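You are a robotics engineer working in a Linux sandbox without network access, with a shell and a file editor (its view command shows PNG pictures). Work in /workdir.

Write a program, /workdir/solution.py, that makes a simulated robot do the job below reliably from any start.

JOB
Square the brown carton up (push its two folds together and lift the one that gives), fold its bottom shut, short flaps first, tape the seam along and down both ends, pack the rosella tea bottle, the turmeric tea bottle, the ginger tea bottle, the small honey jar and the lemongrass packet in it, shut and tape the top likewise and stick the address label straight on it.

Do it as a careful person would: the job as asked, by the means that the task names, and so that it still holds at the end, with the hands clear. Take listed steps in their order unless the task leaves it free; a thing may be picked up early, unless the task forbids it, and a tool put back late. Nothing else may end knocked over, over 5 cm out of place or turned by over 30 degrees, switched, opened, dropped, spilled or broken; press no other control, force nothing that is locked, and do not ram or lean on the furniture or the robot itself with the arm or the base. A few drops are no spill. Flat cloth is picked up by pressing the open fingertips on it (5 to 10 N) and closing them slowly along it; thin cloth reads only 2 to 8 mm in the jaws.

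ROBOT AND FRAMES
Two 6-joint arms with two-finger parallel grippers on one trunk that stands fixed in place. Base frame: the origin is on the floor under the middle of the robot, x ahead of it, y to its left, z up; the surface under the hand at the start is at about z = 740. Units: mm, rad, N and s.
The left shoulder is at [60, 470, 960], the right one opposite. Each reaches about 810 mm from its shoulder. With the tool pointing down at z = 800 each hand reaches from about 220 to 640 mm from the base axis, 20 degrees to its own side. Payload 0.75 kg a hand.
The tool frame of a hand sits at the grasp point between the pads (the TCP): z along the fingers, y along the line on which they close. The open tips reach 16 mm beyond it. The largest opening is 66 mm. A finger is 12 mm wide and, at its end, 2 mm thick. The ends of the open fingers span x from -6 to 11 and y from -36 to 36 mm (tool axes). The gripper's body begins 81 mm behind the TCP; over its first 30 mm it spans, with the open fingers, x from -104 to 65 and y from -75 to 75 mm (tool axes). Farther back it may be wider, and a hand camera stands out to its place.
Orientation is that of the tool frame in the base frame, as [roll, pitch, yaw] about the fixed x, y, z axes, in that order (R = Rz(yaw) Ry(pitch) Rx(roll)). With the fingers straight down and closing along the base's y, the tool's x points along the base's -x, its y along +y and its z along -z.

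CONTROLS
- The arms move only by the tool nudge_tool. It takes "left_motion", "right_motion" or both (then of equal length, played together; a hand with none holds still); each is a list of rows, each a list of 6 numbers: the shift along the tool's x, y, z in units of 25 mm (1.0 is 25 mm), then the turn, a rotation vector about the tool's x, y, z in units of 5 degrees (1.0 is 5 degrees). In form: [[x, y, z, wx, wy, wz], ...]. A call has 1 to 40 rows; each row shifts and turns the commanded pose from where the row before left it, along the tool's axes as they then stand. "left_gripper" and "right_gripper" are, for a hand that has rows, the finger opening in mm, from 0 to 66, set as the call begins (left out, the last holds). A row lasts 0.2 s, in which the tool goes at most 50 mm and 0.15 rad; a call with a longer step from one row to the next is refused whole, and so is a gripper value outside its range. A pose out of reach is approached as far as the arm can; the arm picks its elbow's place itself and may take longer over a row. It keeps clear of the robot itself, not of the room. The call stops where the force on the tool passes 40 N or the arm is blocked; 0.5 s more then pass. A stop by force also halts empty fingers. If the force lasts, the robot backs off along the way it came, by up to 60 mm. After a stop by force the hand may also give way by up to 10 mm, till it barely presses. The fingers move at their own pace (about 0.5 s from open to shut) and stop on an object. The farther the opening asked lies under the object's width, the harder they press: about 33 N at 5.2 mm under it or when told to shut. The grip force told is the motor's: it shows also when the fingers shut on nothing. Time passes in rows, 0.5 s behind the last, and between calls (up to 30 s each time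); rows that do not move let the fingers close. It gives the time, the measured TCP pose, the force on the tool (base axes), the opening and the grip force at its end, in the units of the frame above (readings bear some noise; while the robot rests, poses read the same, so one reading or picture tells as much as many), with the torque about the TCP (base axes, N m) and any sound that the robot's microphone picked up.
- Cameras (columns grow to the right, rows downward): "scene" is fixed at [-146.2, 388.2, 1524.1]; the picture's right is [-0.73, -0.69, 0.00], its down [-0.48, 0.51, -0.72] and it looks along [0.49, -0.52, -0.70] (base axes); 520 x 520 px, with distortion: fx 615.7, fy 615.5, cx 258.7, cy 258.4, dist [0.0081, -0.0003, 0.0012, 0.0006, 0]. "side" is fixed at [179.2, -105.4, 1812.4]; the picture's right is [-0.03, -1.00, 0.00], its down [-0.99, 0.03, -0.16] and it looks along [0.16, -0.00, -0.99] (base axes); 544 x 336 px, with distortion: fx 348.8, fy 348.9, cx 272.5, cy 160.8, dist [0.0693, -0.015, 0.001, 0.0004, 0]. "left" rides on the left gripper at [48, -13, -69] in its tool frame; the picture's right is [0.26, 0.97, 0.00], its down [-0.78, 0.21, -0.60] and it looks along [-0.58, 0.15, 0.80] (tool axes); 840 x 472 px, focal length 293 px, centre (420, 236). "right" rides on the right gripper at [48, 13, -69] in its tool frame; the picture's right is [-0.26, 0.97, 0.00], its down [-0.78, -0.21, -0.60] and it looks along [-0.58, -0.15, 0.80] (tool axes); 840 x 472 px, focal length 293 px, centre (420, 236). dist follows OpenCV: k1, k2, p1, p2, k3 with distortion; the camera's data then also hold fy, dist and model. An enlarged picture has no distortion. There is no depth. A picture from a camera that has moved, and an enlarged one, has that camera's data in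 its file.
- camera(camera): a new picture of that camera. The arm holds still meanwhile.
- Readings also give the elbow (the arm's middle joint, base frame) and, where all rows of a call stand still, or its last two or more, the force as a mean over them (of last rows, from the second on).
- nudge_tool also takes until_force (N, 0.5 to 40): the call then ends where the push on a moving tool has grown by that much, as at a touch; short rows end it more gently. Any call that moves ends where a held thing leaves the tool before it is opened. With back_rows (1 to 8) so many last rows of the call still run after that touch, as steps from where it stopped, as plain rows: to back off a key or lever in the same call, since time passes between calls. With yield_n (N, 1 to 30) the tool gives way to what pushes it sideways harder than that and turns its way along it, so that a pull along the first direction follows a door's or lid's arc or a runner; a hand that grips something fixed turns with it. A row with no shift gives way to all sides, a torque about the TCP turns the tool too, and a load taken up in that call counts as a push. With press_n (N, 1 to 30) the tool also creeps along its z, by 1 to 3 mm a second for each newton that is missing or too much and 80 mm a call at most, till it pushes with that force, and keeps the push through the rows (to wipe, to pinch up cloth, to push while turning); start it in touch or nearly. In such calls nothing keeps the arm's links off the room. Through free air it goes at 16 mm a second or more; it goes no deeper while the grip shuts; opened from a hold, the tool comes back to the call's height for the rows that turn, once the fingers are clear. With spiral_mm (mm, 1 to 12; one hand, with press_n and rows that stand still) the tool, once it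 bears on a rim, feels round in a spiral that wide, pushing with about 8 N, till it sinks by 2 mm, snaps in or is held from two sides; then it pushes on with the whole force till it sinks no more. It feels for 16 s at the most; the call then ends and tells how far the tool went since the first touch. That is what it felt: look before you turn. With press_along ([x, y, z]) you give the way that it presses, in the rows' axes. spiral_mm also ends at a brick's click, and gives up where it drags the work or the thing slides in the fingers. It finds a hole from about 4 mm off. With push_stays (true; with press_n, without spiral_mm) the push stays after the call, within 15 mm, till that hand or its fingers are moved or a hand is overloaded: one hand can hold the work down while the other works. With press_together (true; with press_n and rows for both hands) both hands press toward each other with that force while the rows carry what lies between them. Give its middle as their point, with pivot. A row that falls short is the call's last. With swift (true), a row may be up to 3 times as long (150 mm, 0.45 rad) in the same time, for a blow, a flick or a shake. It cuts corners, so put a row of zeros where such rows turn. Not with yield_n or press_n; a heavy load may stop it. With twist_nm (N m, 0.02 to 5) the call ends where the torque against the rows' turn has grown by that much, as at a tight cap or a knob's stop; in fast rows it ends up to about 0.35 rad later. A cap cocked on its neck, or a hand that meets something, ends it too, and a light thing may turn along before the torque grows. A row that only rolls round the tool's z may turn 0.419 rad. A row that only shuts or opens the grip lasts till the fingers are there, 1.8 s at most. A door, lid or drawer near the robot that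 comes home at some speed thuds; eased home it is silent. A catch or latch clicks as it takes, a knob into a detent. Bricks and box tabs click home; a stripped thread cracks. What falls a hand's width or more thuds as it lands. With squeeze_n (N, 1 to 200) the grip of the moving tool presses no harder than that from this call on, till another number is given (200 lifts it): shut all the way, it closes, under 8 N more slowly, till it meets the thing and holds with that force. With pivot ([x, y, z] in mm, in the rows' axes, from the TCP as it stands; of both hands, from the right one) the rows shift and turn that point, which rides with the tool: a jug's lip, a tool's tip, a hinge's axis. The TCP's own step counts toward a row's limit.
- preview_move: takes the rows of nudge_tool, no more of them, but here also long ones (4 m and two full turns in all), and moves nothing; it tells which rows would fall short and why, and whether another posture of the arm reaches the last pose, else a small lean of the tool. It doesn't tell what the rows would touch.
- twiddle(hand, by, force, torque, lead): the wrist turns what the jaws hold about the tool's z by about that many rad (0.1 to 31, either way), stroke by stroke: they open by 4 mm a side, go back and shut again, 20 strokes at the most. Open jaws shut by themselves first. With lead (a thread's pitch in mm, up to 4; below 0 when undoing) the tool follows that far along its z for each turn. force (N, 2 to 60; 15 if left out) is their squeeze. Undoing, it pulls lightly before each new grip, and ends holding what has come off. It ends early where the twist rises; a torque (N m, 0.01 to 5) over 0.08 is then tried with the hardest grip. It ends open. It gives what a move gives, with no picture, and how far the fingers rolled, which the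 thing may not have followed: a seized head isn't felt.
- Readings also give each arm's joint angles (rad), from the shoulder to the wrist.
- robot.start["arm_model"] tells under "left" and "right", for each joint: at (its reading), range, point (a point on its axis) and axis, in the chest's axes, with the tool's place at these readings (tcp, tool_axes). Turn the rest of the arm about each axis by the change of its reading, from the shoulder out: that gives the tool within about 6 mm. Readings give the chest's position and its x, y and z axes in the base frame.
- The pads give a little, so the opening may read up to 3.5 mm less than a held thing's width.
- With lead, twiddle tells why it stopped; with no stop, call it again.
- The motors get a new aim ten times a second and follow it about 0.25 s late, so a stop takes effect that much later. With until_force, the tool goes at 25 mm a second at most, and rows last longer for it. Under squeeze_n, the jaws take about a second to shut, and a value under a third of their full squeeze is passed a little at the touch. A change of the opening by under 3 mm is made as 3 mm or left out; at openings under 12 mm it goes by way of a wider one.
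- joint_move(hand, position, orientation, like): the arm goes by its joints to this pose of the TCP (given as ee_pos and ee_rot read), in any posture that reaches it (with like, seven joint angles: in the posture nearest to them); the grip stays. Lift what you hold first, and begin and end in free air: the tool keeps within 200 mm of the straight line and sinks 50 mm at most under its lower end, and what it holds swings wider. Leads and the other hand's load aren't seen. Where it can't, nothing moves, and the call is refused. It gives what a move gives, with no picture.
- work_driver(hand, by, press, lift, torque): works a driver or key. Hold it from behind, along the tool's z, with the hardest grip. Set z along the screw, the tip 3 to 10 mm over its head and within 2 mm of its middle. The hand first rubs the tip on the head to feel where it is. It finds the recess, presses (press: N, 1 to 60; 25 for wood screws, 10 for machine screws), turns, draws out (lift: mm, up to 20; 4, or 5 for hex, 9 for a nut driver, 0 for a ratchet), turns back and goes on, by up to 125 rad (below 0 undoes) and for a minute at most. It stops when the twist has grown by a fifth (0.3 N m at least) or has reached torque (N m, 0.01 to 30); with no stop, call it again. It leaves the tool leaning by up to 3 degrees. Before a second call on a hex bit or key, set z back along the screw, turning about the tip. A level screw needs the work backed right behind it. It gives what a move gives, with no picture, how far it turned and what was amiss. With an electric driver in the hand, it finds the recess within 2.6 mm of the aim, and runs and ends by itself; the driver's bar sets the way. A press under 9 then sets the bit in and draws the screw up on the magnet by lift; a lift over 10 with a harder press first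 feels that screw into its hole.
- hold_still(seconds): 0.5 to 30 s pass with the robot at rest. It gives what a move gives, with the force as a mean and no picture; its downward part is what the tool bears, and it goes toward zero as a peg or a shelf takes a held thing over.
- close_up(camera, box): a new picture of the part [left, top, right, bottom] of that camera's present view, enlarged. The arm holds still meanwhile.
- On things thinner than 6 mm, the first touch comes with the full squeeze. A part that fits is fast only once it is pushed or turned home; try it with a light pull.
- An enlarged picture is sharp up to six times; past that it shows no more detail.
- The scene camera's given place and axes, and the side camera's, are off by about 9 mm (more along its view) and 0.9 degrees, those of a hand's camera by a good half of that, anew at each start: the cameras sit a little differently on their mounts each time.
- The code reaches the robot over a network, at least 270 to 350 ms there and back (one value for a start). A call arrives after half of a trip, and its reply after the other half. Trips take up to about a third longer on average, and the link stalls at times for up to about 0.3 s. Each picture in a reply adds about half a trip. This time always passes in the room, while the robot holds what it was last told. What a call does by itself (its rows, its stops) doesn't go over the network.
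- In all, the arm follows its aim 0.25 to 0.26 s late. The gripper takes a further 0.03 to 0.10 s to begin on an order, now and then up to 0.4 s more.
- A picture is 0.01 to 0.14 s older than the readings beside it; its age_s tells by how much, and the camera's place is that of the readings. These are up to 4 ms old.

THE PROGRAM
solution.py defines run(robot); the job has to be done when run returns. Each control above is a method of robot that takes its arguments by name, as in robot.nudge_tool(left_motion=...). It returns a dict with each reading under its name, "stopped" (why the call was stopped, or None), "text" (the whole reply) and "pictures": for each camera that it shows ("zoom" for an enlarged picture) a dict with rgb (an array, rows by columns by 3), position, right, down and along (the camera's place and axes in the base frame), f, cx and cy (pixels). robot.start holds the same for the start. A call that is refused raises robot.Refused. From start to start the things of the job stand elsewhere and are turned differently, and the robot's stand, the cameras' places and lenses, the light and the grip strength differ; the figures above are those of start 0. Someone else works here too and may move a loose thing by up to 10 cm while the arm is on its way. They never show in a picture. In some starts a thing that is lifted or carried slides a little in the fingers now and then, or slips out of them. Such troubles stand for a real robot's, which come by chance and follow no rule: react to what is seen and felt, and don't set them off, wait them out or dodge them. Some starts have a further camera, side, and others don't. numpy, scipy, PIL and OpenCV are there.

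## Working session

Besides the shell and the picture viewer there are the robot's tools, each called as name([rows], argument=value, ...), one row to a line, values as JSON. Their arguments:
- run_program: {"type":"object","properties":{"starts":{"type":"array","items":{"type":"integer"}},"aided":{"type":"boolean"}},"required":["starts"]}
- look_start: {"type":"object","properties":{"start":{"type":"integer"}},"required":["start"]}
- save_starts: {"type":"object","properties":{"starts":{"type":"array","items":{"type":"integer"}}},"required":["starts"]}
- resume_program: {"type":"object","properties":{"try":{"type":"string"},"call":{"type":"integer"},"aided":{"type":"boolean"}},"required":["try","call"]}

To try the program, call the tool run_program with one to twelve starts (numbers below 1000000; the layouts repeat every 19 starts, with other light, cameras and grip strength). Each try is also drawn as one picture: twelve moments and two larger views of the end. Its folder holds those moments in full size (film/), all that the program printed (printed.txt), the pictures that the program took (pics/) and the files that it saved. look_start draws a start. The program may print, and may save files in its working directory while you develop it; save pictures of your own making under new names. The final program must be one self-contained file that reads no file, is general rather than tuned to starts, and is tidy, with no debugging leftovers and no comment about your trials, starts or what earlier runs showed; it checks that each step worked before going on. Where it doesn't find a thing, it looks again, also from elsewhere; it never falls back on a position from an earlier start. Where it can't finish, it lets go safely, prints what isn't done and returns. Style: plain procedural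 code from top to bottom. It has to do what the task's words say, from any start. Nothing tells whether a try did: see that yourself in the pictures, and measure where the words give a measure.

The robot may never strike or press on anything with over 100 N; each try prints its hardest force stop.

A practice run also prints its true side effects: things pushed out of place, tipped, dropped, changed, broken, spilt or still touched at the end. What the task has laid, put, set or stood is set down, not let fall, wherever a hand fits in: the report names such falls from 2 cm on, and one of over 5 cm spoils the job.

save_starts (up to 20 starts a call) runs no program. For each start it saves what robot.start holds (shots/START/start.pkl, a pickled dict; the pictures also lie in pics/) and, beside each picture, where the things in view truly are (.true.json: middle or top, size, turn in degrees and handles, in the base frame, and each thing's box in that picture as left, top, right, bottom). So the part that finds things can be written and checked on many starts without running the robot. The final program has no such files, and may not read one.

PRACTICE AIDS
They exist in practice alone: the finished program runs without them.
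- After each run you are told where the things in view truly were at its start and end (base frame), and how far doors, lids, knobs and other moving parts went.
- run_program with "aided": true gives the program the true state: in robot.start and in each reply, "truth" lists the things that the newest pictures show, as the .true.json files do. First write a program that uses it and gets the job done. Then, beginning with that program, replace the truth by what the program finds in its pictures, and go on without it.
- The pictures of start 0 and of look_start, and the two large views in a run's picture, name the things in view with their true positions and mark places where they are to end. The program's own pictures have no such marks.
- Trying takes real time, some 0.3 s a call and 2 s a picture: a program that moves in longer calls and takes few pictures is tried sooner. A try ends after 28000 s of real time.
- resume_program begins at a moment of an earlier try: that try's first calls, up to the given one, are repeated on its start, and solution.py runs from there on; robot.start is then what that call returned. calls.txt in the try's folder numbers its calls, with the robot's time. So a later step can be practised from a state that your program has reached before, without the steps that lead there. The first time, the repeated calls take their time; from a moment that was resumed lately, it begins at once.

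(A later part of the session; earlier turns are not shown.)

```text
truly, parts that move: brown carton back top flap turns from 90 (shut) to 0 (open) degrees: 0 at the start, -75.3 to 90.4 on the way, 90.3 at the end; brown carton back wall turns from 90 (shut) to 0 (open) degrees: 178 at the start, 45 to 178 on the way, 91.6 at the end; brown carton front top flap turns from 90 (shut) to 0 (open) degrees: 0 at the start, -69.2 to 90.5 on the way, 90.4 at the end; brown carton left top flap turns from 90 (shut) to 0 (open) degrees: 0 at the start, 0 to 166 on the way, 95 at the end; brown carton left wall turns from 90 (shut) to 0 (open) degrees: 2 at the start, 2 to 135 on the way, 88.4 at the end; brown carton back bottom flap turns from 90 (shut) to 0 (open) degrees: 0 at the start, -7.3 to 90.4 on the way, 90 at the end; brown carton front bottom flap turns from 90 (shut) to 0 (open) degrees: 0 at the start, 0 to 90.4 on the way, 90 at the end; brown carton left bottom flap turns from 90 (shut) to 0 (open) degrees: 0 at the start, 0 to 162 on the way, 89.7 at the end
The carton is packed, taped and labelled.

start 26: the program ran to its end; ended at 2355 s after 1184 calls; force stops 0; side effects: none; picture: runs/086_start26/film.png
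truly, at the start (base frame, mm): brown carton middle [435.0, -127.0, 742.0], turned -52.0 degrees; rosella tea bottle middle [343.0, 58.0, 795.0], turned -72.0 degrees; brown carton inside top [388.0, -163.0, 818.0], turned -52.0 degrees; turmeric tea bottle middle [323.0, 186.0, 795.0], turned -159.0 degrees; ginger tea bottle middle [353.0, 306.0, 795.0], turned 105.0 degrees; small honey jar middle [450.0, 105.0, 772.0], turned -12.0 degrees; lemongrass packet middle [451.0, 286.0, 770.0], turned -63.0 degrees; address label middle [611.0, 149.0, 815.0], turned -107.0 degrees; brown carton left bottom flap middle [335.0, -160.0, 748.0], turned to 0.0 degrees (shut 90.0, open 0.0); brown carton left wall middle [414.0, -99.0, 748.0], turned to 2.0 degrees (shut 90.0, open 0.0); brown carton front bottom flap middle [353.0, -190.0, 742.0], turned to 0.0 degrees (shut 90.0, open 0.0); brown carton left top flap middle [493.0, -37.0, 748.0], turned to 0.0 degrees (shut 90.0, open 0.0); brown carton front top flap middle [517.0, -63.0, 742.0], turned to 0.0 degrees (shut 90.0, open 0.0); brown carton back bottom flap middle [446.0, -309.0, 751.0], turned to 0.0 degrees (shut 90.0, open 0.0); brown carton back wall middle [528.0, -245.0, 751.0], turned to 178.0 degrees (shut 90.0, open 0.0); brown carton back top flap middle [609.0, -181.0, 751.0], turned to 0.0 degrees (shut 90.0, open 0.0)
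truly, at the end (base frame, mm): brown carton middle [331.0, -225.0, 807.0], turned 158.0 degrees; rosella tea bottle middle [361.0, -96.0, 799.0], turned -53.0 degrees; brown carton inside top [359.0, -154.0, 748.0], turned 158.0 degrees; turmeric tea bottle middle [343.0, -143.0, 799.0], turned 176.0 degrees; ginger tea bottle middle [354.0, -195.0, 799.0], turned -117.0 degrees; small honey jar middle [391.0, -133.0, 778.0], turned 14.0 degrees; lemongrass packet middle [307.0, -101.0, 777.0], turned 68.0 degrees; address label middle [342.0, -185.0, 875.0], turned -113.0 degrees; brown carton front top flap middle [345.0, -190.0, 873.0], turned to 90.3 degrees (shut 90.0, open 0.0); brown carton left top flap middle [424.0, -181.0, 865.0], turned to 95.5 degrees (shut 90.0, open 0.0); blue tape gun middle [526.0, -477.0, 769.0], turned 4.0 degrees; brown carton left wall middle [460.0, -193.0, 807.0], turned to 87.4 degrees (shut 90.0, open 0.0); brown carton back top flap middle [367.0, -115.0, 873.0], turned to 90.3 degrees (shut 90.0, open 0.0); brown carton right top flap middle [288.0, -124.0, 869.0], turned to 90.0 degrees (shut 90.0, open 0.0); brown carton front bottom flap middle [345.0, -190.0, 742.0], turned to 90.0 degrees (shut 90.0, open 0.0); brown carton left bottom flap middle [424.0, -181.0, 745.0], turned to 89.7 degrees (shut 90.0, open 0.0)
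truly, parts that move: brown carton left bottom flap turns from 90 (shut) to 0 (open) degrees: 0 at the start, 0 to 163.4 on the way, 89.7 at the end; brown carton left wall turns from 90 (shut) to 0 (open) degrees: 2 at the start, 2 to 135 on the way, 87.4 at the end; brown carton front bottom flap turns from 90 (shut) to 0 (open) degrees: 0 at the start, 0 to 90.5 on the way, 90 at the end; brown carton left top flap turns from 90 (shut) to 0 (open) degrees: 0 at the start, 0 to 168.1 on the way, 95.5 at the end; brown carton front top flap turns from 90 (shut) to 0 (open) degrees: 0 at the start, -68.4 to 90.4 on the way, 90.3 at the end; brown carton back bottom flap turns from 90 (shut) to 0 (open) degrees: 0 at the start, -12.2 to 90.4 on the way, 90 at the end; brown carton back wall turns from 90 (shut) to 0 (open) degrees: 178 at the start, 45 to 178 on the way, 92.6 at the end; brown carton back top flap turns from 90 (shut) to 0 (open) degrees: 0 at the start, -75.2 to 90.4 on the way, 90.3 at the end
The carton is packed, taped and labelled.

start 29: the program ran to its end; ended at 2316 s after 1244 calls; force stops 0; side effects: none; picture: runs/086_start29/film.png
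truly, at the start (base frame, mm): brown carton middle [462.0, -215.0, 742.0], turned -56.0 degrees; rosella tea bottle middle [312.0, -19.0, 795.0], turned -84.0 degrees; brown carton inside top [413.0, -249.0, 818.0], turned -56.0 degrees; turmeric tea bottle middle [407.0, -37.0, 795.0], turned -157.0 degrees; ginger tea bottle middle [385.0, 72.0, 795.0], turned 40.0 degrees; small honey jar middle [492.0, 216.0, 772.0], turned 95.0 degrees; lemongrass packet middle [443.0, 141.0, 770.0], turned -179.0 degrees; address label middle [589.0, 82.0, 815.0], turned -88.0 degrees; brown carton left bottom flap middle [360.0, -243.0, 748.0], turned to 0.0 degrees (shut 90.0, open 0.0); brown carton front bottom flap middle [377.0, -274.0, 742.0], turned to 0.0 degrees (shut 90.0, open 0.0); brown carton left wall middle [442.0, -186.0, 748.0], turned to 2.0 degrees (shut 90.0, open 0.0); label feeder middle [615.0, 83.0, 777.0], turned -88.0 degrees; brown carton left top flap middle [525.0, -129.0, 748.0], turned to 0.0 degrees (shut 90.0, open 0.0); brown carton front top flap middle [548.0, -156.0, 742.0], turned to 0.0 degrees (shut 90.0, open 0.0); brown carton back bottom flap middle [462.0, -397.0, 751.0], turned to 0.0 degrees (shut 90.0, open 0.0); brown carton back wall middle [547.0, -339.0, 751.0], turned to 178.0 degrees (shut 90.0, open 0.0)
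truly, at the end (base frame, mm): brown carton middle [327.0, -223.0, 807.0], turned 157.0 degrees; rosella tea bottle middle [363.0, -98.0, 799.0], turned -66.0 degrees; brown carton inside top [357.0, -153.0, 748.0], turned 157.0 degrees; turmeric tea bottle middle [345.0, -151.0, 799.0], turned 170.0 degrees; ginger tea bottle middle [349.0, -200.0, 799.0], turned -120.0 degrees; small honey jar middle [391.0, -134.0, 778.0], turned 32.0 degrees; lemongrass packet middle [313.0, -99.0, 777.0], turned -115.0 degrees; address label middle [342.0, -184.0, 875.0], turned -114.0 degrees; brown carton front top flap middle [342.0, -188.0, 873.0], turned to 90.3 degrees (shut 90.0, open 0.0); brown carton left top flap middle [423.0, -182.0, 863.0], turned to 98.8 degrees (shut 90.0, open 0.0); blue tape gun middle [491.0, -583.0, 769.0], turned 25.0 degrees; brown carton left wall middle [458.0, -196.0, 807.0], turned to 88.4 degrees (shut 90.0, open 0.0); brown carton back top flap middle [369.0, -116.0, 873.0], turned to 90.3 degrees (shut 90.0, open 0.0); brown carton right top flap middle [288.0, -122.0, 869.0], turned to 90.1 degrees (shut 90.0, open 0.0); brown carton front bottom flap middle [342.0, -188.0, 742.0], turned to 90.0 degrees (shut 90.0, open 0.0); brown carton left bottom flap middle [423.0, -182.0, 745.0], turned to 89.7 degrees (shut 90.0, open 0.0)
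truly, parts that move: brown carton left bottom flap turns from 90 (shut) to 0 (open) degrees: 0 at the start, 0 to 165.8 on the way, 89.7 at the end; brown carton front bottom flap turns from 90 (shut) to 0 (open) degrees: 0 at the start, -3.1 to 90.4 on the way, 90 at the end; brown carton left wall turns from 90 (shut) to 0 (open) degrees: 2 at the start, 2 to 135 on the way, 88.4 at the end; brown carton left top flap turns from 90 (shut) to 0 (open) degrees: 0 at the start, 0 to 168.6 on the way, 98.8 at the end; brown carton front top flap turns from 90 (shut) to 0 (open) degrees: 0 at the start, -65.7 to 90.5 on the way, 90.3 at the end; brown carton back bottom flap turns from 90 (shut) to 0 (open) degrees: 0 at the start, -11.1 to 90.5 on the way, 90 at the end; brown carton back wall turns from 90 (shut) to 0 (open) degrees: 178 at the start, 45 to 178 on the way, 91.6 at the end; brown carton right bottom flap turns from 90 (shut) to 0 (open) degrees: -0 at the start, -0 to 165.1 on the way, 89.7 at the end
The carton is packed, taped and labelled.

start 34: the program ran to its end; ended at 348 s after 171 calls; force stops 1, the hardest at 40 N; side effects: none; picture: runs/086_start34/film.png
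truly, at the start (base frame, mm): brown carton middle [330.0, -158.0, 742.0], turned -72.0 degrees; rosella tea bottle middle [213.0, 267.0, 795.0], turned -152.0 degrees; brown carton inside top [273.0, -176.0, 818.0], turned -72.0 degrees; turmeric tea bottle middle [267.0, 160.0, 795.0], turned -93.0 degrees; ginger tea bottle middle [346.0, 287.0, 795.0], turned -87.0 degrees; small honey jar middle [223.0, 55.0, 772.0], turned -60.0 degrees; lemongrass packet middle [336.0, 165.0, 770.0], turned 77.0 degrees; address label middle [446.0, 137.0, 815.0], turned -89.0 degrees; brown carton left wall middle [319.0, -125.0, 748.0], turned to 2.0 degrees (shut 90.0, open 0.0); brown carton left bottom flap middle [224.0, -155.0, 748.0], turned to 0.0 degrees (shut 90.0, open 0.0); brown carton front bottom flap middle [231.0, -190.0, 742.0], turned to 0.0 degrees (shut 90.0, open 0.0); brown carton left top flap middle [414.0, -94.0, 748.0], turned to 0.0 degrees (shut 90.0, open 0.0); brown carton front top flap middle [429.0, -126.0, 742.0], turned to 0.0 degrees (shut 90.0, open 0.0); brown carton back wall middle [376.0, -300.0, 751.0], turned to 178.0 degrees (shut 90.0, open 0.0); label feeder middle [472.0, 137.0, 777.0], turned -89.0 degrees; brown carton back bottom flap middle [277.0, -333.0, 751.0], turned to 0.0 degrees (shut 90.0, open 0.0)
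truly, at the end (base frame, mm): brown carton middle [380.0, -162.0, 758.0], turned -98.0 degrees; rosella tea bottle middle [213.0, 267.0, 795.0], turned -152.0 degrees; brown carton inside top [320.0, -144.0, 832.0], turned -98.0 degrees; turmeric tea bottle middle [267.0, 160.0, 795.0], turned -93.0 degrees; ginger tea bottle middle [346.0, 287.0, 795.0], turned -87.0 degrees; small honey jar middle [223.0, 55.0, 772.0], turned -60.0 degrees; lemongrass packet middle [336.0, 165.0, 770.0], turned 77.0 degrees; address label middle [446.0, 137.0, 815.0], turned -89.0 degrees; blue tape gun middle [419.0, -470.0, 769.0], turned 9.0 degrees; brown carton right top flap middle [454.0, -357.0, 788.0], turned to 1.9 degrees (shut 90.0, open 0.0); brown carton right wall middle [355.0, -344.0, 784.0], turned to 2.0 degrees (shut 90.0, open 0.0); brown carton back top flap middle [463.0, -322.0, 790.0], turned to -1.6 degrees (shut 90.0, open 0.0); brown carton back wall middle [360.0, -308.0, 786.0], turned to 178.0 degrees (shut 90.0, open 0.0); brown carton right bottom flap middle [256.0, -330.0, 782.0], turned to 0.4 degrees (shut 90.0, open 0.0); label feeder middle [472.0, 137.0, 777.0], turned -89.0 degrees; brown carton back bottom flap middle [257.0, -294.0, 784.0], turned to -0.0 degrees (shut 90.0, open 0.0)
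truly, parts that move: brown carton left wall turns from 90 (shut) to 0 (open) degrees: 2 at the start, 2 to 2 on the way, 2 at the end; brown carton left bottom flap turns from 90 (shut) to 0 (open) degrees: 0 at the start, -1.3 to 0 on the way, -1.3 at the end; brown carton front bottom flap turns from 90 (shut) to 0 (open) degrees: 0 at the start, 0 to 1.2 on the way, 1.2 at the end; brown carton left top flap turns from 90 (shut) to 0 (open) degrees: 0 at the start, 0 to 0.1 on the way, 0.1 at the end; brown carton front top flap turns from 90 (shut) to 0 (open) degrees: 0 at the start, -0.1 to 0 on the way, -0.1 at the end; brown carton back wall turns from 90 (shut) to 0 (open) degrees: 178 at the start, 178 to 178 on the way, 178 at the end; brown carton back bottom flap turns from 90 (shut) to 0 (open) degrees: 0 at the start, -0.1 to 0 on the way, -0 at the end; brown carton right wall turns from 90 (shut) to 0 (open) degrees: 2 at the start, 2 to 2 on the way, 2 at the end

start 36: the program ran to its end; ended at 2187 s after 1129 calls; force stops 1, the hardest at 40 N; side effects: none; picture: runs/086_start36/film.png
truly, at the start (base frame, mm): brown carton middle [336.0, -263.0, 742.0], turned -84.0 degrees; rosella tea bottle middle [276.0, -86.0, 795.0], turned -95.0 degrees; brown carton inside top [276.0, -270.0, 818.0], turned -84.0 degrees; turmeric tea bottle middle [338.0, -82.0, 795.0], turned -69.0 degrees; ginger tea bottle middle [443.0, 211.0, 795.0], turned 154.0 degrees; small honey jar middle [336.0, 137.0, 772.0], turned 136.0 degrees; lemongrass packet middle [389.0, 43.0, 770.0], turned -93.0 degrees; address label middle [509.0, 12.0, 815.0], turned -78.0 degrees; label feeder middle [534.0, 17.0, 777.0], turned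 -78.0 degrees; brown carton left wall middle [332.0, -228.0, 748.0], turned to 2.0 degrees (shut 90.0, open 0.0); brown carton left top flap middle [431.0, -217.0, 748.0], turned to 0.0 degrees (shut 90.0, open 0.0); brown carton left bottom flap middle [232.0, -239.0, 748.0], turned to 0.0 degrees (shut 90.0, open 0.0); brown carton front top flap middle [439.0, -252.0, 742.0], turned to 0.0 degrees (shut 90.0, open 0.0); brown carton front bottom flap middle [232.0, -275.0, 742.0], turned to 0.0 degrees (shut 90.0, open 0.0); brown carton back wall middle [352.0, -412.0, 751.0], turned to 178.0 degrees (shut 90.0, open 0.0); brown carton back top flap middle [455.0, -401.0, 751.0], turned to 0.0 degrees (shut 90.0, open 0.0)
truly, at the end (base frame, mm): brown carton middle [317.0, -230.0, 807.0], turned 157.0 degrees; rosella tea bottle middle [332.0, -206.0, 799.0], turned 101.0 degrees; brown carton inside top [348.0, -159.0, 748.0], turned 157.0 degrees; turmeric tea bottle middle [330.0, -158.0, 799.0], turned 9.0 degrees; ginger tea bottle middle [352.0, -101.0, 799.0], turned 171.0 degrees; small honey jar middle [377.0, -141.0, 778.0], turned 141.0 degrees; lemongrass packet middle [303.0, -111.0, 777.0], turned -111.0 degrees; address label middle [332.0, -192.0, 875.0], turned -115.0 degrees; brown carton front top flap middle [332.0, -195.0, 873.0], turned to 90.3 degrees (shut 90.0, open 0.0); brown carton left top flap middle [412.0, -188.0, 866.0], turned to 94.6 degrees (shut 90.0, open 0.0); blue tape gun middle [461.0, -602.0, 769.0], turned 33.0 degrees; brown carton left wall middle [448.0, -202.0, 807.0], turned to 87.4 degrees (shut 90.0, open 0.0); brown carton back top flap middle [357.0, -121.0, 873.0], turned to 90.3 degrees (shut 90.0,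 open 0.0); brown carton right top flap middle [278.0, -127.0, 869.0], turned to 90.0 degrees (shut 90.0, open 0.0); brown carton front bottom flap middle [332.0, -195.0, 742.0], turned to 90.0 degrees (shut 90.0, open 0.0); brown carton left bottom flap middle [412.0, -188.0, 745.0], turned to 89.7 degrees (shut 90.0, open 0.0)
truly, parts that move: brown carton left wall turns from 90 (shut) to 0 (open) degrees: 2 at the start, 2 to 134.3 on the way, 87.4 at the end; brown carton left top flap turns from 90 (shut) to 0 (open) degrees: 0 at the start, 0 to 165.2 on the way, 94.6 at the end; brown carton left bottom flap turns from 90 (shut) to 0 (open) degrees: 0 at the start, 0 to 163.3 on the way, 89.7 at the end; brown carton front top flap turns from 90 (shut) to 0 (open) degrees: 0 at the start, -69.1 to 90.4 on the way, 90.3 at the end; brown carton front bottom flap turns from 90 (shut) to 0 (open) degrees: 0 at the start, 0 to 90.5 on the way, 90 at the end; brown carton back wall turns from 90 (shut) to 0 (open) degrees: 178 at the start, 45.7 to 178 on the way, 92.6 at the end; brown carton back top flap turns from 90 (shut) to 0 (open) degrees: 0 at the start, -76.1 to 90.4 on the way, 90.3 at the end; brown carton back bottom flap turns from 90 (shut) to 0 (open) degrees: 0 at the start, -7.2 to 90.5 on the way, 90 at the end
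The carton is packed, taped and labelled.

start 50: the program ran to its end; ended at 2084 s after 1086 calls; force stops 0; side effects: none; picture: runs/086_start50/film.png
truly, at the start (base frame, mm): brown carton middle [363.0, -114.0, 742.0], turned -78.0 degrees; rosella tea bottle middle [412.0, 148.0, 795.0], turned -67.0 degrees; brown carton inside top [305.0, -127.0, 818.0], turned -78.0 degrees; turmeric tea bottle middle [575.0, 13.0, 795.0], turned 101.0 degrees; ginger tea bottle middle [276.0, 135.0, 795.0], turned -28.0 degrees; small honey jar middle [363.0, 49.0, 772.0], turned -85.0 degrees; lemongrass packet middle [314.0, 230.0, 770.0], turned 60.0 degrees; address label middle [562.0, 145.0, 815.0], turned -99.0 degrees; brown carton left bottom flap middle [258.0, -100.0, 748.0], turned to 0.0 degrees (shut 90.0, open 0.0); brown carton front bottom flap middle [262.0, -136.0, 742.0], turned to 0.0 degrees (shut 90.0, open 0.0); brown carton left wall middle [356.0, -80.0, 748.0], turned to 2.0 degrees (shut 90.0, open 0.0); label feeder middle [588.0, 140.0, 777.0], turned -99.0 degrees; brown carton left top flap middle [454.0, -59.0, 748.0], turned to 0.0 degrees (shut 90.0, open 0.0); brown carton back bottom flap middle [292.0, -282.0, 751.0], turned to 0.0 degrees (shut 90.0, open 0.0); brown carton back wall middle [394.0, -261.0, 751.0], turned to 178.0 degrees (shut 90.0, open 0.0); brown carton front top flap middle [465.0, -93.0, 742.0], turned to 0.0 degrees (shut 90.0, open 0.0)
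truly, at the end (base frame, mm): brown carton middle [317.0, -232.0, 807.0], turned 156.0 degrees; rosella tea bottle middle [336.0, -209.0, 799.0], turned 113.0 degrees; brown carton inside top [348.0, -162.0, 748.0], turned 156.0 degrees; turmeric tea bottle middle [355.0, -105.0, 799.0], turned 120.0 degrees; ginger tea bottle middle [337.0, -155.0, 799.0], turned -44.0 degrees; small honey jar middle [381.0, -142.0, 778.0], turned -168.0 degrees; lemongrass packet middle [303.0, -105.0, 777.0], turned -114.0 degrees; address label middle [329.0, -193.0, 876.0], turned -114.0 degrees; brown carton front top flap middle [333.0, -197.0, 873.0], turned to 90.4 degrees (shut 90.0, open 0.0); brown carton left top flap middle [413.0, -191.0, 864.0], turned to 97.7 degrees (shut 90.0, open 0.0); blue tape gun middle [502.0, -496.0, 769.0], turned 20.0 degrees; brown carton left wall middle [448.0, -205.0, 807.0], turned to 88.0 degrees (shut 90.0, open 0.0); brown carton back top flap middle [359.0, -124.0, 873.0], turned to 90.3 degrees (shut 90.0, open 0.0); brown carton right top flap middle [279.0, -130.0, 869.0], turned to 90.5 degrees (shut 90.0, open 0.0); brown carton front bottom flap middle [333.0, -197.0, 742.0], turned to 90.0 degrees (shut 90.0, open 0.0); brown carton left bottom flap middle [413.0, -191.0, 745.0], turned to 89.7 degrees (shut 90.0, open 0.0)
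truly, parts that move: brown carton left bottom flap turns from 90 (shut) to 0 (open) degrees: 0 at the start, 0 to 161.2 on the way, 89.7 at the end; brown carton front bottom flap turns from 90 (shut) to 0 (open) degrees: 0 at the start, 0 to 90.4 on the way, 90 at the end; brown carton left wall turns from 90 (shut) to 0 (open) degrees: 2 at the start, 2 to 135 on the way, 88 at the end; brown carton left top flap turns from 90 (shut) to 0 (open) degrees: 0 at the start, 0 to 166.7 on the way, 97.7 at the end; brown carton back bottom flap turns from 90 (shut) to 0 (open) degrees: 0 at the start, -12.4 to 90.5 on the way, 90 at the end; brown carton back wall turns from 90 (shut) to 0 (open) degrees: 178 at the start, 45 to 178 on the way, 92 at the end; brown carton front top flap turns from 90 (shut) to 0 (open) degrees: 0 at the start, -67.5 to 90.6 on the way, 90.4 at the end; brown carton right bottom flap turns from 90 (shut) to 0 (open) degrees: -0 at the start, -0 to 166 on the way, 89.7 at the end
The carton is packed, taped and labelled.

start 46: the program ran to its end; ended at 2104 s after 1107 calls; force stops 0; side effects: none; picture: runs/086_start46/film.png
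truly, at the start (base frame, mm): brown carton middle [390.0, -200.0, 742.0], turned -82.0 degrees; rosella tea bottle middle [256.0, 172.0, 795.0], turned -148.0 degrees; brown carton inside top [331.0, -208.0, 818.0], turned -82.0 degrees; turmeric tea bottle middle [232.0, 18.0, 795.0], turned -83.0 degrees; ginger tea bottle middle [348.0, 131.0, 795.0], turned -97.0 degrees; small honey jar middle [332.0, 15.0, 772.0], turned 35.0 degrees; lemongrass packet middle [525.0, 151.0, 770.0], turned -73.0 degrees; address label middle [458.0, 25.0, 815.0], turned -98.0 degrees; brown carton left bottom flap middle [286.0, -179.0, 748.0], turned to 0.0 degrees (shut 90.0, open 0.0); brown carton front bottom flap middle [287.0, -214.0, 742.0], turned to 0.0 degrees (shut 90.0, open 0.0); brown carton left wall middle [385.0, -165.0, 748.0], turned to 2.0 degrees (shut 90.0, open 0.0); brown carton back bottom flap middle [308.0, -363.0, 751.0], turned to 0.0 degrees (shut 90.0, open 0.0); brown carton left top flap middle [484.0, -151.0, 748.0], turned to 0.0 degrees (shut 90.0, open 0.0); brown carton back wall middle [411.0, -348.0, 751.0], turned to 178.0 degrees (shut 90.0, open 0.0); brown carton front top flap middle [493.0, -185.0, 742.0], turned to 0.0 degrees (shut 90.0, open 0.0); label feeder middle [484.0, 21.0, 777.0], turned -98.0 degrees
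truly, at the end (base frame, mm): brown carton middle [313.0, -232.0, 807.0], turned 158.0 degrees; rosella tea bottle middle [330.0, -156.0, 799.0], turned -163.0 degrees; brown carton inside top [341.0, -161.0, 748.0], turned 158.0 degrees; turmeric tea bottle middle [329.0, -210.0, 799.0], turned 115.0 degrees; ginger tea bottle middle [348.0, -108.0, 799.0], turned -75.0 degrees; small honey jar middle [376.0, -143.0, 778.0], turned 38.0 degrees; lemongrass packet middle [295.0, -110.0, 777.0], turned -112.0 degrees; address label middle [325.0, -190.0, 875.0], turned -111.0 degrees; brown carton front top flap middle [327.0, -197.0, 873.0], turned to 90.3 degrees (shut 90.0, open 0.0); brown carton left top flap middle [408.0, -189.0, 864.0], turned to 97.4 degrees (shut 90.0, open 0.0); blue tape gun middle [457.0, -572.0, 769.0], turned 24.0 degrees; brown carton left wall middle [443.0, -202.0, 807.0], turned to 88.5 degrees (shut 90.0, open 0.0); brown carton back top flap middle [353.0, -124.0, 873.0], turned to 90.3 degrees (shut 90.0, open 0.0); brown carton right top flap middle [272.0, -132.0, 869.0], turned to 90.2 degrees (shut 90.0, open 0.0); brown carton front bottom flap middle [327.0, -197.0, 742.0], turned to 90.0 degrees (shut 90.0, open 0.0); brown carton left bottom flap middle [408.0, -189.0, 745.0], turned to 89.7 degrees (shut 90.0, open 0.0)
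truly, parts that move: brown carton left bottom flap turns from 90 (shut) to 0 (open) degrees: 0 at the start, 0 to 162.2 on the way, 89.7 at the end; brown carton front bottom flap turns from 90 (shut) to 0 (open) degrees: 0 at the start, -9.6 to 90.4 on the way, 90 at the end; brown carton left wall turns from 90 (shut) to 0 (open) degrees: 2 at the start, 2 to 135 on the way, 88.5 at the end; brown carton back bottom flap turns from 90 (shut) to 0 (open) degrees: 0 at the start, -10.7 to 90.5 on the way, 90 at the end; brown carton left top flap turns from 90 (shut) to 0 (open) degrees: 0 at the start, 0 to 165.6 on the way, 97.4 at the end; brown carton back wall turns from 90 (shut) to 0 (open) degrees: 178 at the start, 45 to 178 on the way, 91.5 at the end; brown carton front top flap turns from 90 (shut) to 0 (open) degrees: 0 at the start, -69.8 to 90.5 on the way, 90.3 at the end; brown carton back top flap turns from 90 (shut) to 0 (open) degrees: 0 at the start, -74.4 to 90.4 on the way, 90.3 at the end
The carton is packed, taped and labelled.

start 54: the program ran to its end; ended at 2038 s after 1069 calls; force stops 1, the hardest at 50 N; side effects: none; picture: runs/086_start54/film.png
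truly, at the start (base frame, mm): brown carton middle [379.0, -233.0, 742.0], turned -87.0 degrees; rosella tea bottle middle [364.0, 205.0, 795.0], turned -175.0 degrees; brown carton inside top [320.0, -237.0, 818.0], turned -87.0 degrees; turmeric tea bottle middle [313.0, 38.0, 795.0], turned -179.0 degrees; ginger tea bottle middle [467.0, 121.0, 795.0], turned 148.0 degrees; small honey jar middle [272.0, 233.0, 772.0], turned 99.0 degrees; lemongrass packet middle [268.0, 146.0, 770.0], turned 6.0 degrees; address label middle [525.0, -35.0, 815.0], turned -81.0 degrees; brown carton left bottom flap middle [277.0, -204.0, 748.0], turned to 0.0 degrees (shut 90.0, open 0.0); brown carton left wall middle [377.0, -198.0, 748.0], turned to 2.0 degrees (shut 90.0, open 0.0); brown carton front bottom flap middle [275.0, -239.0, 742.0], turned to 0.0 degrees (shut 90.0, open 0.0); brown carton left top flap middle [477.0, -193.0, 748.0], turned to 0.0 degrees (shut 90.0, open 0.0); label feeder middle [551.0, -31.0, 777.0], turned -81.0 degrees; brown carton front top flap middle [483.0, -227.0, 742.0], turned to 0.0 degrees (shut 90.0, open 0.0); brown carton back bottom flap middle [284.0, -389.0, 751.0], turned to 0.0 degrees (shut 90.0, open 0.0); brown carton back wall middle [387.0, -383.0, 751.0], turned to 178.0 degrees (shut 90.0, open 0.0)
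truly, at the end (base frame, mm): brown carton middle [320.0, -233.0, 807.0], turned 156.0 degrees; rosella tea bottle middle [346.0, -209.0, 799.0], turned 40.0 degrees; brown carton inside top [350.0, -163.0, 748.0], turned 156.0 degrees; turmeric tea bottle middle [354.0, -110.0, 799.0], turned -158.0 degrees; ginger tea bottle middle [333.0, -160.0, 799.0], turned -130.0 degrees; small honey jar middle [383.0, -147.0, 778.0], turned 53.0 degrees; lemongrass packet middle [304.0, -114.0, 777.0], turned 66.0 degrees; address label middle [333.0, -194.0, 875.0], turned -112.0 degrees; brown carton front top flap middle [335.0, -198.0, 873.0], turned to 90.3 degrees (shut 90.0, open 0.0); brown carton left top flap middle [416.0, -192.0, 866.0], turned to 94.6 degrees (shut 90.0, open 0.0); blue tape gun middle [449.0, -594.0, 769.0], turned 33.0 degrees; brown carton left wall middle [451.0, -207.0, 807.0], turned to 88.4 degrees (shut 90.0, open 0.0); brown carton back top flap middle [362.0, -126.0, 873.0], turned to 90.3 degrees (shut 90.0, open 0.0); brown carton right top flap middle [281.0, -132.0, 869.0], turned to 90.0 degrees (shut 90.0, open 0.0); brown carton front bottom flap middle [335.0, -198.0, 742.0], turned to 90.0 degrees (shut 90.0, open 0.0); brown carton left bottom flap middle [416.0, -192.0, 745.0], turned to 89.7 degrees (shut 90.0, open 0.0)
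truly, parts that move: brown carton left bottom flap turns from 90 (shut) to 0 (open) degrees: 0 at the start, 0 to 164.7 on the way, 89.7 at the end; brown carton left wall turns from 90 (shut) to 0 (open) degrees: 2 at the start, 2 to 135 on the way, 88.4 at the end; brown carton front bottom flap turns from 90 (shut) to 0 (open) degrees: 0 at the start, -2 to 90.4 on the way, 90 at the end; brown carton left top flap turns from 90 (shut) to 0 (open) degrees: 0 at the start, 0 to 167.1 on the way, 94.6 at the end; brown carton front top flap turns from 90 (shut) to 0 (open) degrees: 0 at the start, -70.6 to 90.4 on the way, 90.3 at the end; brown carton back bottom flap turns from 90 (shut) to 0 (open) degrees: 0 at the start, -12.4 to 90.5 on the way, 90 at the end; brown carton back wall turns from 90 (shut) to 0 (open) degrees: 178 at the start, 45 to 178 on the way, 91.6 at the end; brown carton right wall turns from 90 (shut) to 0 (open) degrees: 2 at the start, 2 to 135 on the way, 88.4 at the end
The carton is packed, taped and labelled.

start 32: the program ran to its end; ended at 2227 s after 1158 calls; force stops 1, the hardest at 40 N; side effects: none; picture: runs/086_start32/film.png
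truly, at the start (base frame, mm): rosella tea bottle middle [434.0, 206.0, 795.0], turned -180.0 degrees; brown carton inside top [475.0, -215.0, 818.0], turned -121.0 degrees; turmeric tea bottle middle [452.0, 20.0, 795.0], turned -173.0 degrees; ginger tea bottle middle [348.0, 103.0, 795.0], turned 110.0 degrees; small honey jar middle [415.0, -47.0, 772.0], turned 83.0 degrees; lemongrass packet middle [330.0, 238.0, 770.0], turned -62.0 degrees; address label middle [558.0, 80.0, 815.0], turned -66.0 degrees; brown carton front bottom flap middle [437.0, -192.0, 742.0], turned to 0.0 degrees (shut 90.0, open 0.0); brown carton left bottom flap middle [458.0, -164.0, 748.0], turned to 0.0 degrees (shut 90.0, open 0.0); brown carton back bottom flap middle [359.0, -320.0, 751.0], turned to 0.0 degrees (shut 90.0, open 0.0); brown carton left wall middle [544.0, -216.0, 748.0], turned to 2.0 degrees (shut 90.0, open 0.0); brown carton back wall middle [448.0, -374.0, 751.0], turned to 178.0 degrees (shut 90.0, open 0.0)
truly, at the end (base frame, mm): brown carton middle [334.0, -230.0, 807.0], turned 156.0 degrees; rosella tea bottle middle [349.0, -160.0, 799.0], turned 62.0 degrees; brown carton inside top [366.0, -160.0, 748.0], turned 156.0 degrees; turmeric tea bottle middle [372.0, -107.0, 799.0], turned -154.0 degrees; ginger tea bottle middle [356.0, -205.0, 799.0], turned -37.0 degrees; small honey jar middle [398.0, -144.0, 778.0], turned 83.0 degrees; lemongrass packet middle [319.0, -114.0, 777.0], turned -116.0 degrees; address label middle [349.0, -191.0, 875.0], turned -113.0 degrees; brown carton front top flap middle [350.0, -195.0, 873.0], turned to 90.3 degrees (shut 90.0, open 0.0); brown carton left top flap middle [430.0, -190.0, 866.0],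 turned to 94.8 degrees (shut 90.0, open 0.0); brown carton left wall middle [465.0, -205.0, 807.0], turned to 88.0 degrees (shut 90.0, open 0.0); brown carton back top flap middle [377.0, -123.0, 873.0], turned to 90.3 degrees (shut 90.0, open 0.0); brown carton right top flap middle [297.0, -128.0, 869.0], turned to 90.0 degrees (shut 90.0, open 0.0); brown carton front bottom flap middle [350.0, -195.0, 742.0], turned to 90.0 degrees (shut 90.0, open 0.0); blue tape gun middle [531.0, -631.0, 769.0], turned 18.0 degrees; brown carton left bottom flap middle [430.0, -190.0, 745.0], turned to 89.7 degrees (shut 90.0, open 0.0)
truly, parts that move: brown carton front bottom flap turns from 90 (shut) to 0 (open) degrees: 0 at the start, 0 to 90.5 on the way, 90 at the end; brown carton left bottom flap turns from 90 (shut) to 0 (open) degrees: 0 at the start, 0 to 168.1 on the way, 89.7 at the end; brown carton back bottom flap turns from 90 (shut) to 0 (open) degrees: 0 at the start, -8 to 90.5 on the way, 90 at the end; brown carton left wall turns from 90 (shut) to 0 (open) degrees: 2 at the start, 2 to 135 on the way, 88 at the end; brown carton back wall turns from 90 (shut) to 0 (open) degrees: 178 at the start, 45 to 178 on the way, 92 at the end; brown carton back top flap turns from 90 (shut) to 0 (open) degrees: 0 at the start, -78.3 to 90.4 on the way, 90.3 at the end; brown carton front top flap turns from 90 (shut) to 0 (open) degrees: 0 at the start, -70.1 to 90.5 on the way, 90.3 at the end; brown carton left top flap turns from 90 (shut) to 0 (open) degrees: 0 at the start, 0 to 164.6 on the way, 94.8 at the end
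The carton is packed, taped and labelled.

start 52: the program ran to its end; ended at 2043 s after 1072 calls; force stops 0; side effects: none; picture: runs/086_start52/film.png
truly, at the start (base frame, mm): brown carton middle [363.0, -75.0, 742.0], turned -90.0 degrees; rosella tea bottle middle [421.0, 278.0, 795.0], turned 113.0 degrees; brown carton inside top [303.0, -75.0, 818.0], turned -90.0 degrees; turmeric tea bottle middle [247.0, 180.0, 795.0], turned -92.0 degrees; ginger tea bottle middle [251.0, 255.0, 795.0], turned -106.0 degrees; small honey jar middle [316.0, 140.0, 772.0], turned 88.0 degrees; lemongrass packet middle [334.0, 259.0, 770.0], turned 87.0 degrees; address label middle [478.0, 175.0, 815.0], turned -90.0 degrees; brown carton left wall middle [363.0, -40.0, 748.0], turned to 2.0 degrees (shut 90.0, open 0.0); brown carton left bottom flap middle [263.0, -40.0, 748.0], turned to 0.0 degrees (shut 90.0, open 0.0); brown carton front bottom flap middle [259.0, -75.0, 742.0], turned to 0.0 degrees (shut 90.0, open 0.0); brown carton back wall middle [363.0, -225.0, 751.0], turned to 178.0 degrees (shut 90.0, open 0.0); brown carton left top flap middle [463.0, -40.0, 748.0], turned to 0.0 degrees (shut 90.0, open 0.0); brown carton front top flap middle [467.0, -75.0, 742.0], turned to 0.0 degrees (shut 90.0, open 0.0); brown carton back bottom flap middle [259.0, -225.0, 751.0], turned to 0.0 degrees (shut 90.0, open 0.0); brown carton right wall middle [363.0, -260.0, 744.0], turned to 2.0 degrees (shut 90.0, open 0.0)
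truly, at the end (base frame, mm): brown carton middle [311.0, -233.0, 807.0], turned 155.0 degrees; rosella tea bottle middle [329.0, -211.0, 799.0], turned -51.0 degrees; brown carton inside top [343.0, -163.0, 748.0], turned 155.0 degrees; turmeric tea bottle middle [349.0, -109.0, 799.0], turned -75.0 degrees; ginger tea bottle middle [328.0, -159.0, 799.0], turned 147.0 degrees; small honey jar middle [375.0, -149.0, 778.0], turned 86.0 degrees; lemongrass packet middle [297.0, -118.0, 777.0], turned 66.0 degrees; address label middle [323.0, -195.0, 876.0], turned -116.0 degrees; blue tape gun middle [367.0, -471.0, 769.0], turned 9.0 degrees; brown carton front top flap middle [327.0, -198.0, 873.0], turned to 90.3 degrees (shut 90.0, open 0.0); brown carton left top flap middle [408.0, -193.0, 867.0], turned to 92.8 degrees (shut 90.0, open 0.0); brown carton left wall middle [443.0, -208.0, 807.0], turned to 88.5 degrees (shut 90.0, open 0.0); label feeder middle [504.0, 175.0, 777.0], turned -90.0 degrees; brown carton back top flap middle [356.0, -126.0, 873.0], turned to 90.3 degrees (shut 90.0, open 0.0); brown carton right top flap middle [275.0, -131.0, 869.0], turned to 90.0 degrees (shut 90.0, open 0.0); brown carton front bottom flap middle [327.0, -198.0, 742.0], turned to 90.0 degrees (shut 90.0, open 0.0)
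truly, parts that move: brown carton left wall turns from 90 (shut) to 0 (open) degrees: 2 at the start, 2 to 135 on the way, 88.5 at the end; brown carton left bottom flap turns from 90 (shut) to 0 (open) degrees: 0 at the start, 0 to 161.9 on the way, 89.7 at the end; brown carton front bottom flap turns from 90 (shut) to 0 (open) degrees: 0 at the start, 0 to 90.4 on the way, 90 at the end; brown carton back wall turns from 90 (shut) to 0 (open) degrees: 178 at the start, 45 to 178 on the way, 91.5 at the end; brown carton left top flap turns from 90 (shut) to 0 (open) degrees: 0 at the start, 0 to 165.6 on the way, 92.8 at the end; brown carton front top flap turns from 90 (shut) to 0 (open) degrees: 0 at the start, -68.3 to 90.4 on the way, 90.3 at the end; brown carton back bottom flap turns from 90 (shut) to 0 (open) degrees: 0 at the start, -9.5 to 90.5 on the way, 90 at the end; brown carton right wall turns from 90 (shut) to 0 (open) degrees: 2 at the start, 2 to 135 on the way, 88.5 at the end
The carton is packed, taped and labelled.
```

```bash
cd /workdir/dev; for s in 22 23 24 26 29 34 36 50 46 54 32 52; do echo "## $s"; grep -E "^==|TROUB|FAIL" ../runs/086_start$s/log.txt | grep -B1 -E "TROUB|FAIL" | grep -v "^--" | cut -c1-170; done; ./lg 086 34 1 1 | cut -c1-220
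```

```text
## 22
## 23
## 24
== 6 packing 468 926
TROUBLE the jar is not where it was
## 26
## 29
## 34
== 1 squaring the carton up 92 217
TROUBLE a move was stopped (stopped in row 3 (left hand): the force on the tool passed its limit at 40 N (the readings are from after the stop); the commanded pose is now
FAILED the flat carton cannot be seen None
## 36
== 1 squaring the carton up 83 195
TROUBLE the packet is not where it was
## 50
## 46
== 1 squaring the carton up 83 193
TROUBLE the jar is not where it was
## 54
## 32
## 52
## 086_start34
== 1 squaring the carton up 92 217
plan 19.5 17.3 (337,-100,-0) (337,-240,-0) 0
standing room 25.0
drag (333,-160,18) (403,-85,8) 84 72.0
dragged #98 t=233 |r [397 -15 766] e=[1 -2 -1] F=[-11 -12 17] g=66.0
drag (403,-85,8) (337,-100,-0) -67 -214.0
dragged #106 t=249 |r [341 -314 767] e=[0 -1 0] F=[9 4 7] g=66.0
flat [0.82, 0.82, 0.18] (374,-107,-2)
 flat off [-0.8 0.] -0.4
standing room 25.0
touch -1 2.4 #127 t=279 |l [375 17 757] e=[-2 0 3] F=[-9 14 10] g=0.0
touch 1 5.7 #134 t=287 |r [368 -389 758] e=[1 0 5] F=[-10 -5 28] g=0.0
lifted #140 t=298 |l [376 17 757] e=[-1 0 2] F=[4 14 3] g=0.0 |r [364 -363 795] e=[-2 2 0] F=[-2 -17 -6] g=0.0
 C=[374 -98 753] -92.1/6
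30 #141 t=300 |l [372 8 757] e=[1 7 -14] F=[15 -3 -13] g=0.0 |r [361 -370 819] e=[1 1 0] F=[5 -13 -3] g=0.0
 C=[370 -108 761] -91.1/10
45 #142 t=302 |l [367 -11 758] e=[5 13 -19] F=[13 4 -9] g=0.0 |r [356 -385 847] e=[2 -6 -1] F=[1 -17 0] g=0.0
 C=[366 -128 770] -91.1/14
60 #143 t=304 |l [376 -30 763] e=[23 24 -11] F=[2 19 -3] g=0.0 |r [350 -400 873] e=[3 -17 -2] F=[-2 -20 2] g=0.0
 C=[370 -147 783] -94.1/17
75 #144 t=305 |l [390 -44 757] e=[46 40 -15] F=[-6 37 6] g=0.0 |r [345 -405 893] e=[5 -26 -1] F=[-4 -25 6] g=0.0
 C=[379 -159 786] -97.1/21
TROUBLE a move was stopped (stopped in row 3 (left hand): the force on the tool passed its limit at 40 N)
flat [0.31, 0.18, 0.17] (449,-555,-3)
flat [0.25, 0.18, 0.17] (460,-488,-3)
flat [0.25, 0.18, 0.17] (460,-488,-3)
flat [0.25, 0.18, 0.17] (460,-488,-3)
flat [0.27, 0.21, 0.14] (411,-793,1)
FAILED the flat carton cannot be seen None
CRASH ['raise Trouble(f"a move was stopped ({stopped})")', '<run_path>.Trouble: a move was stopped (stopped in row 3 (left hand): the force on the tool passed its limit at 40 N (the readings are from after the ', 'During
END 171 347 MB 483
```

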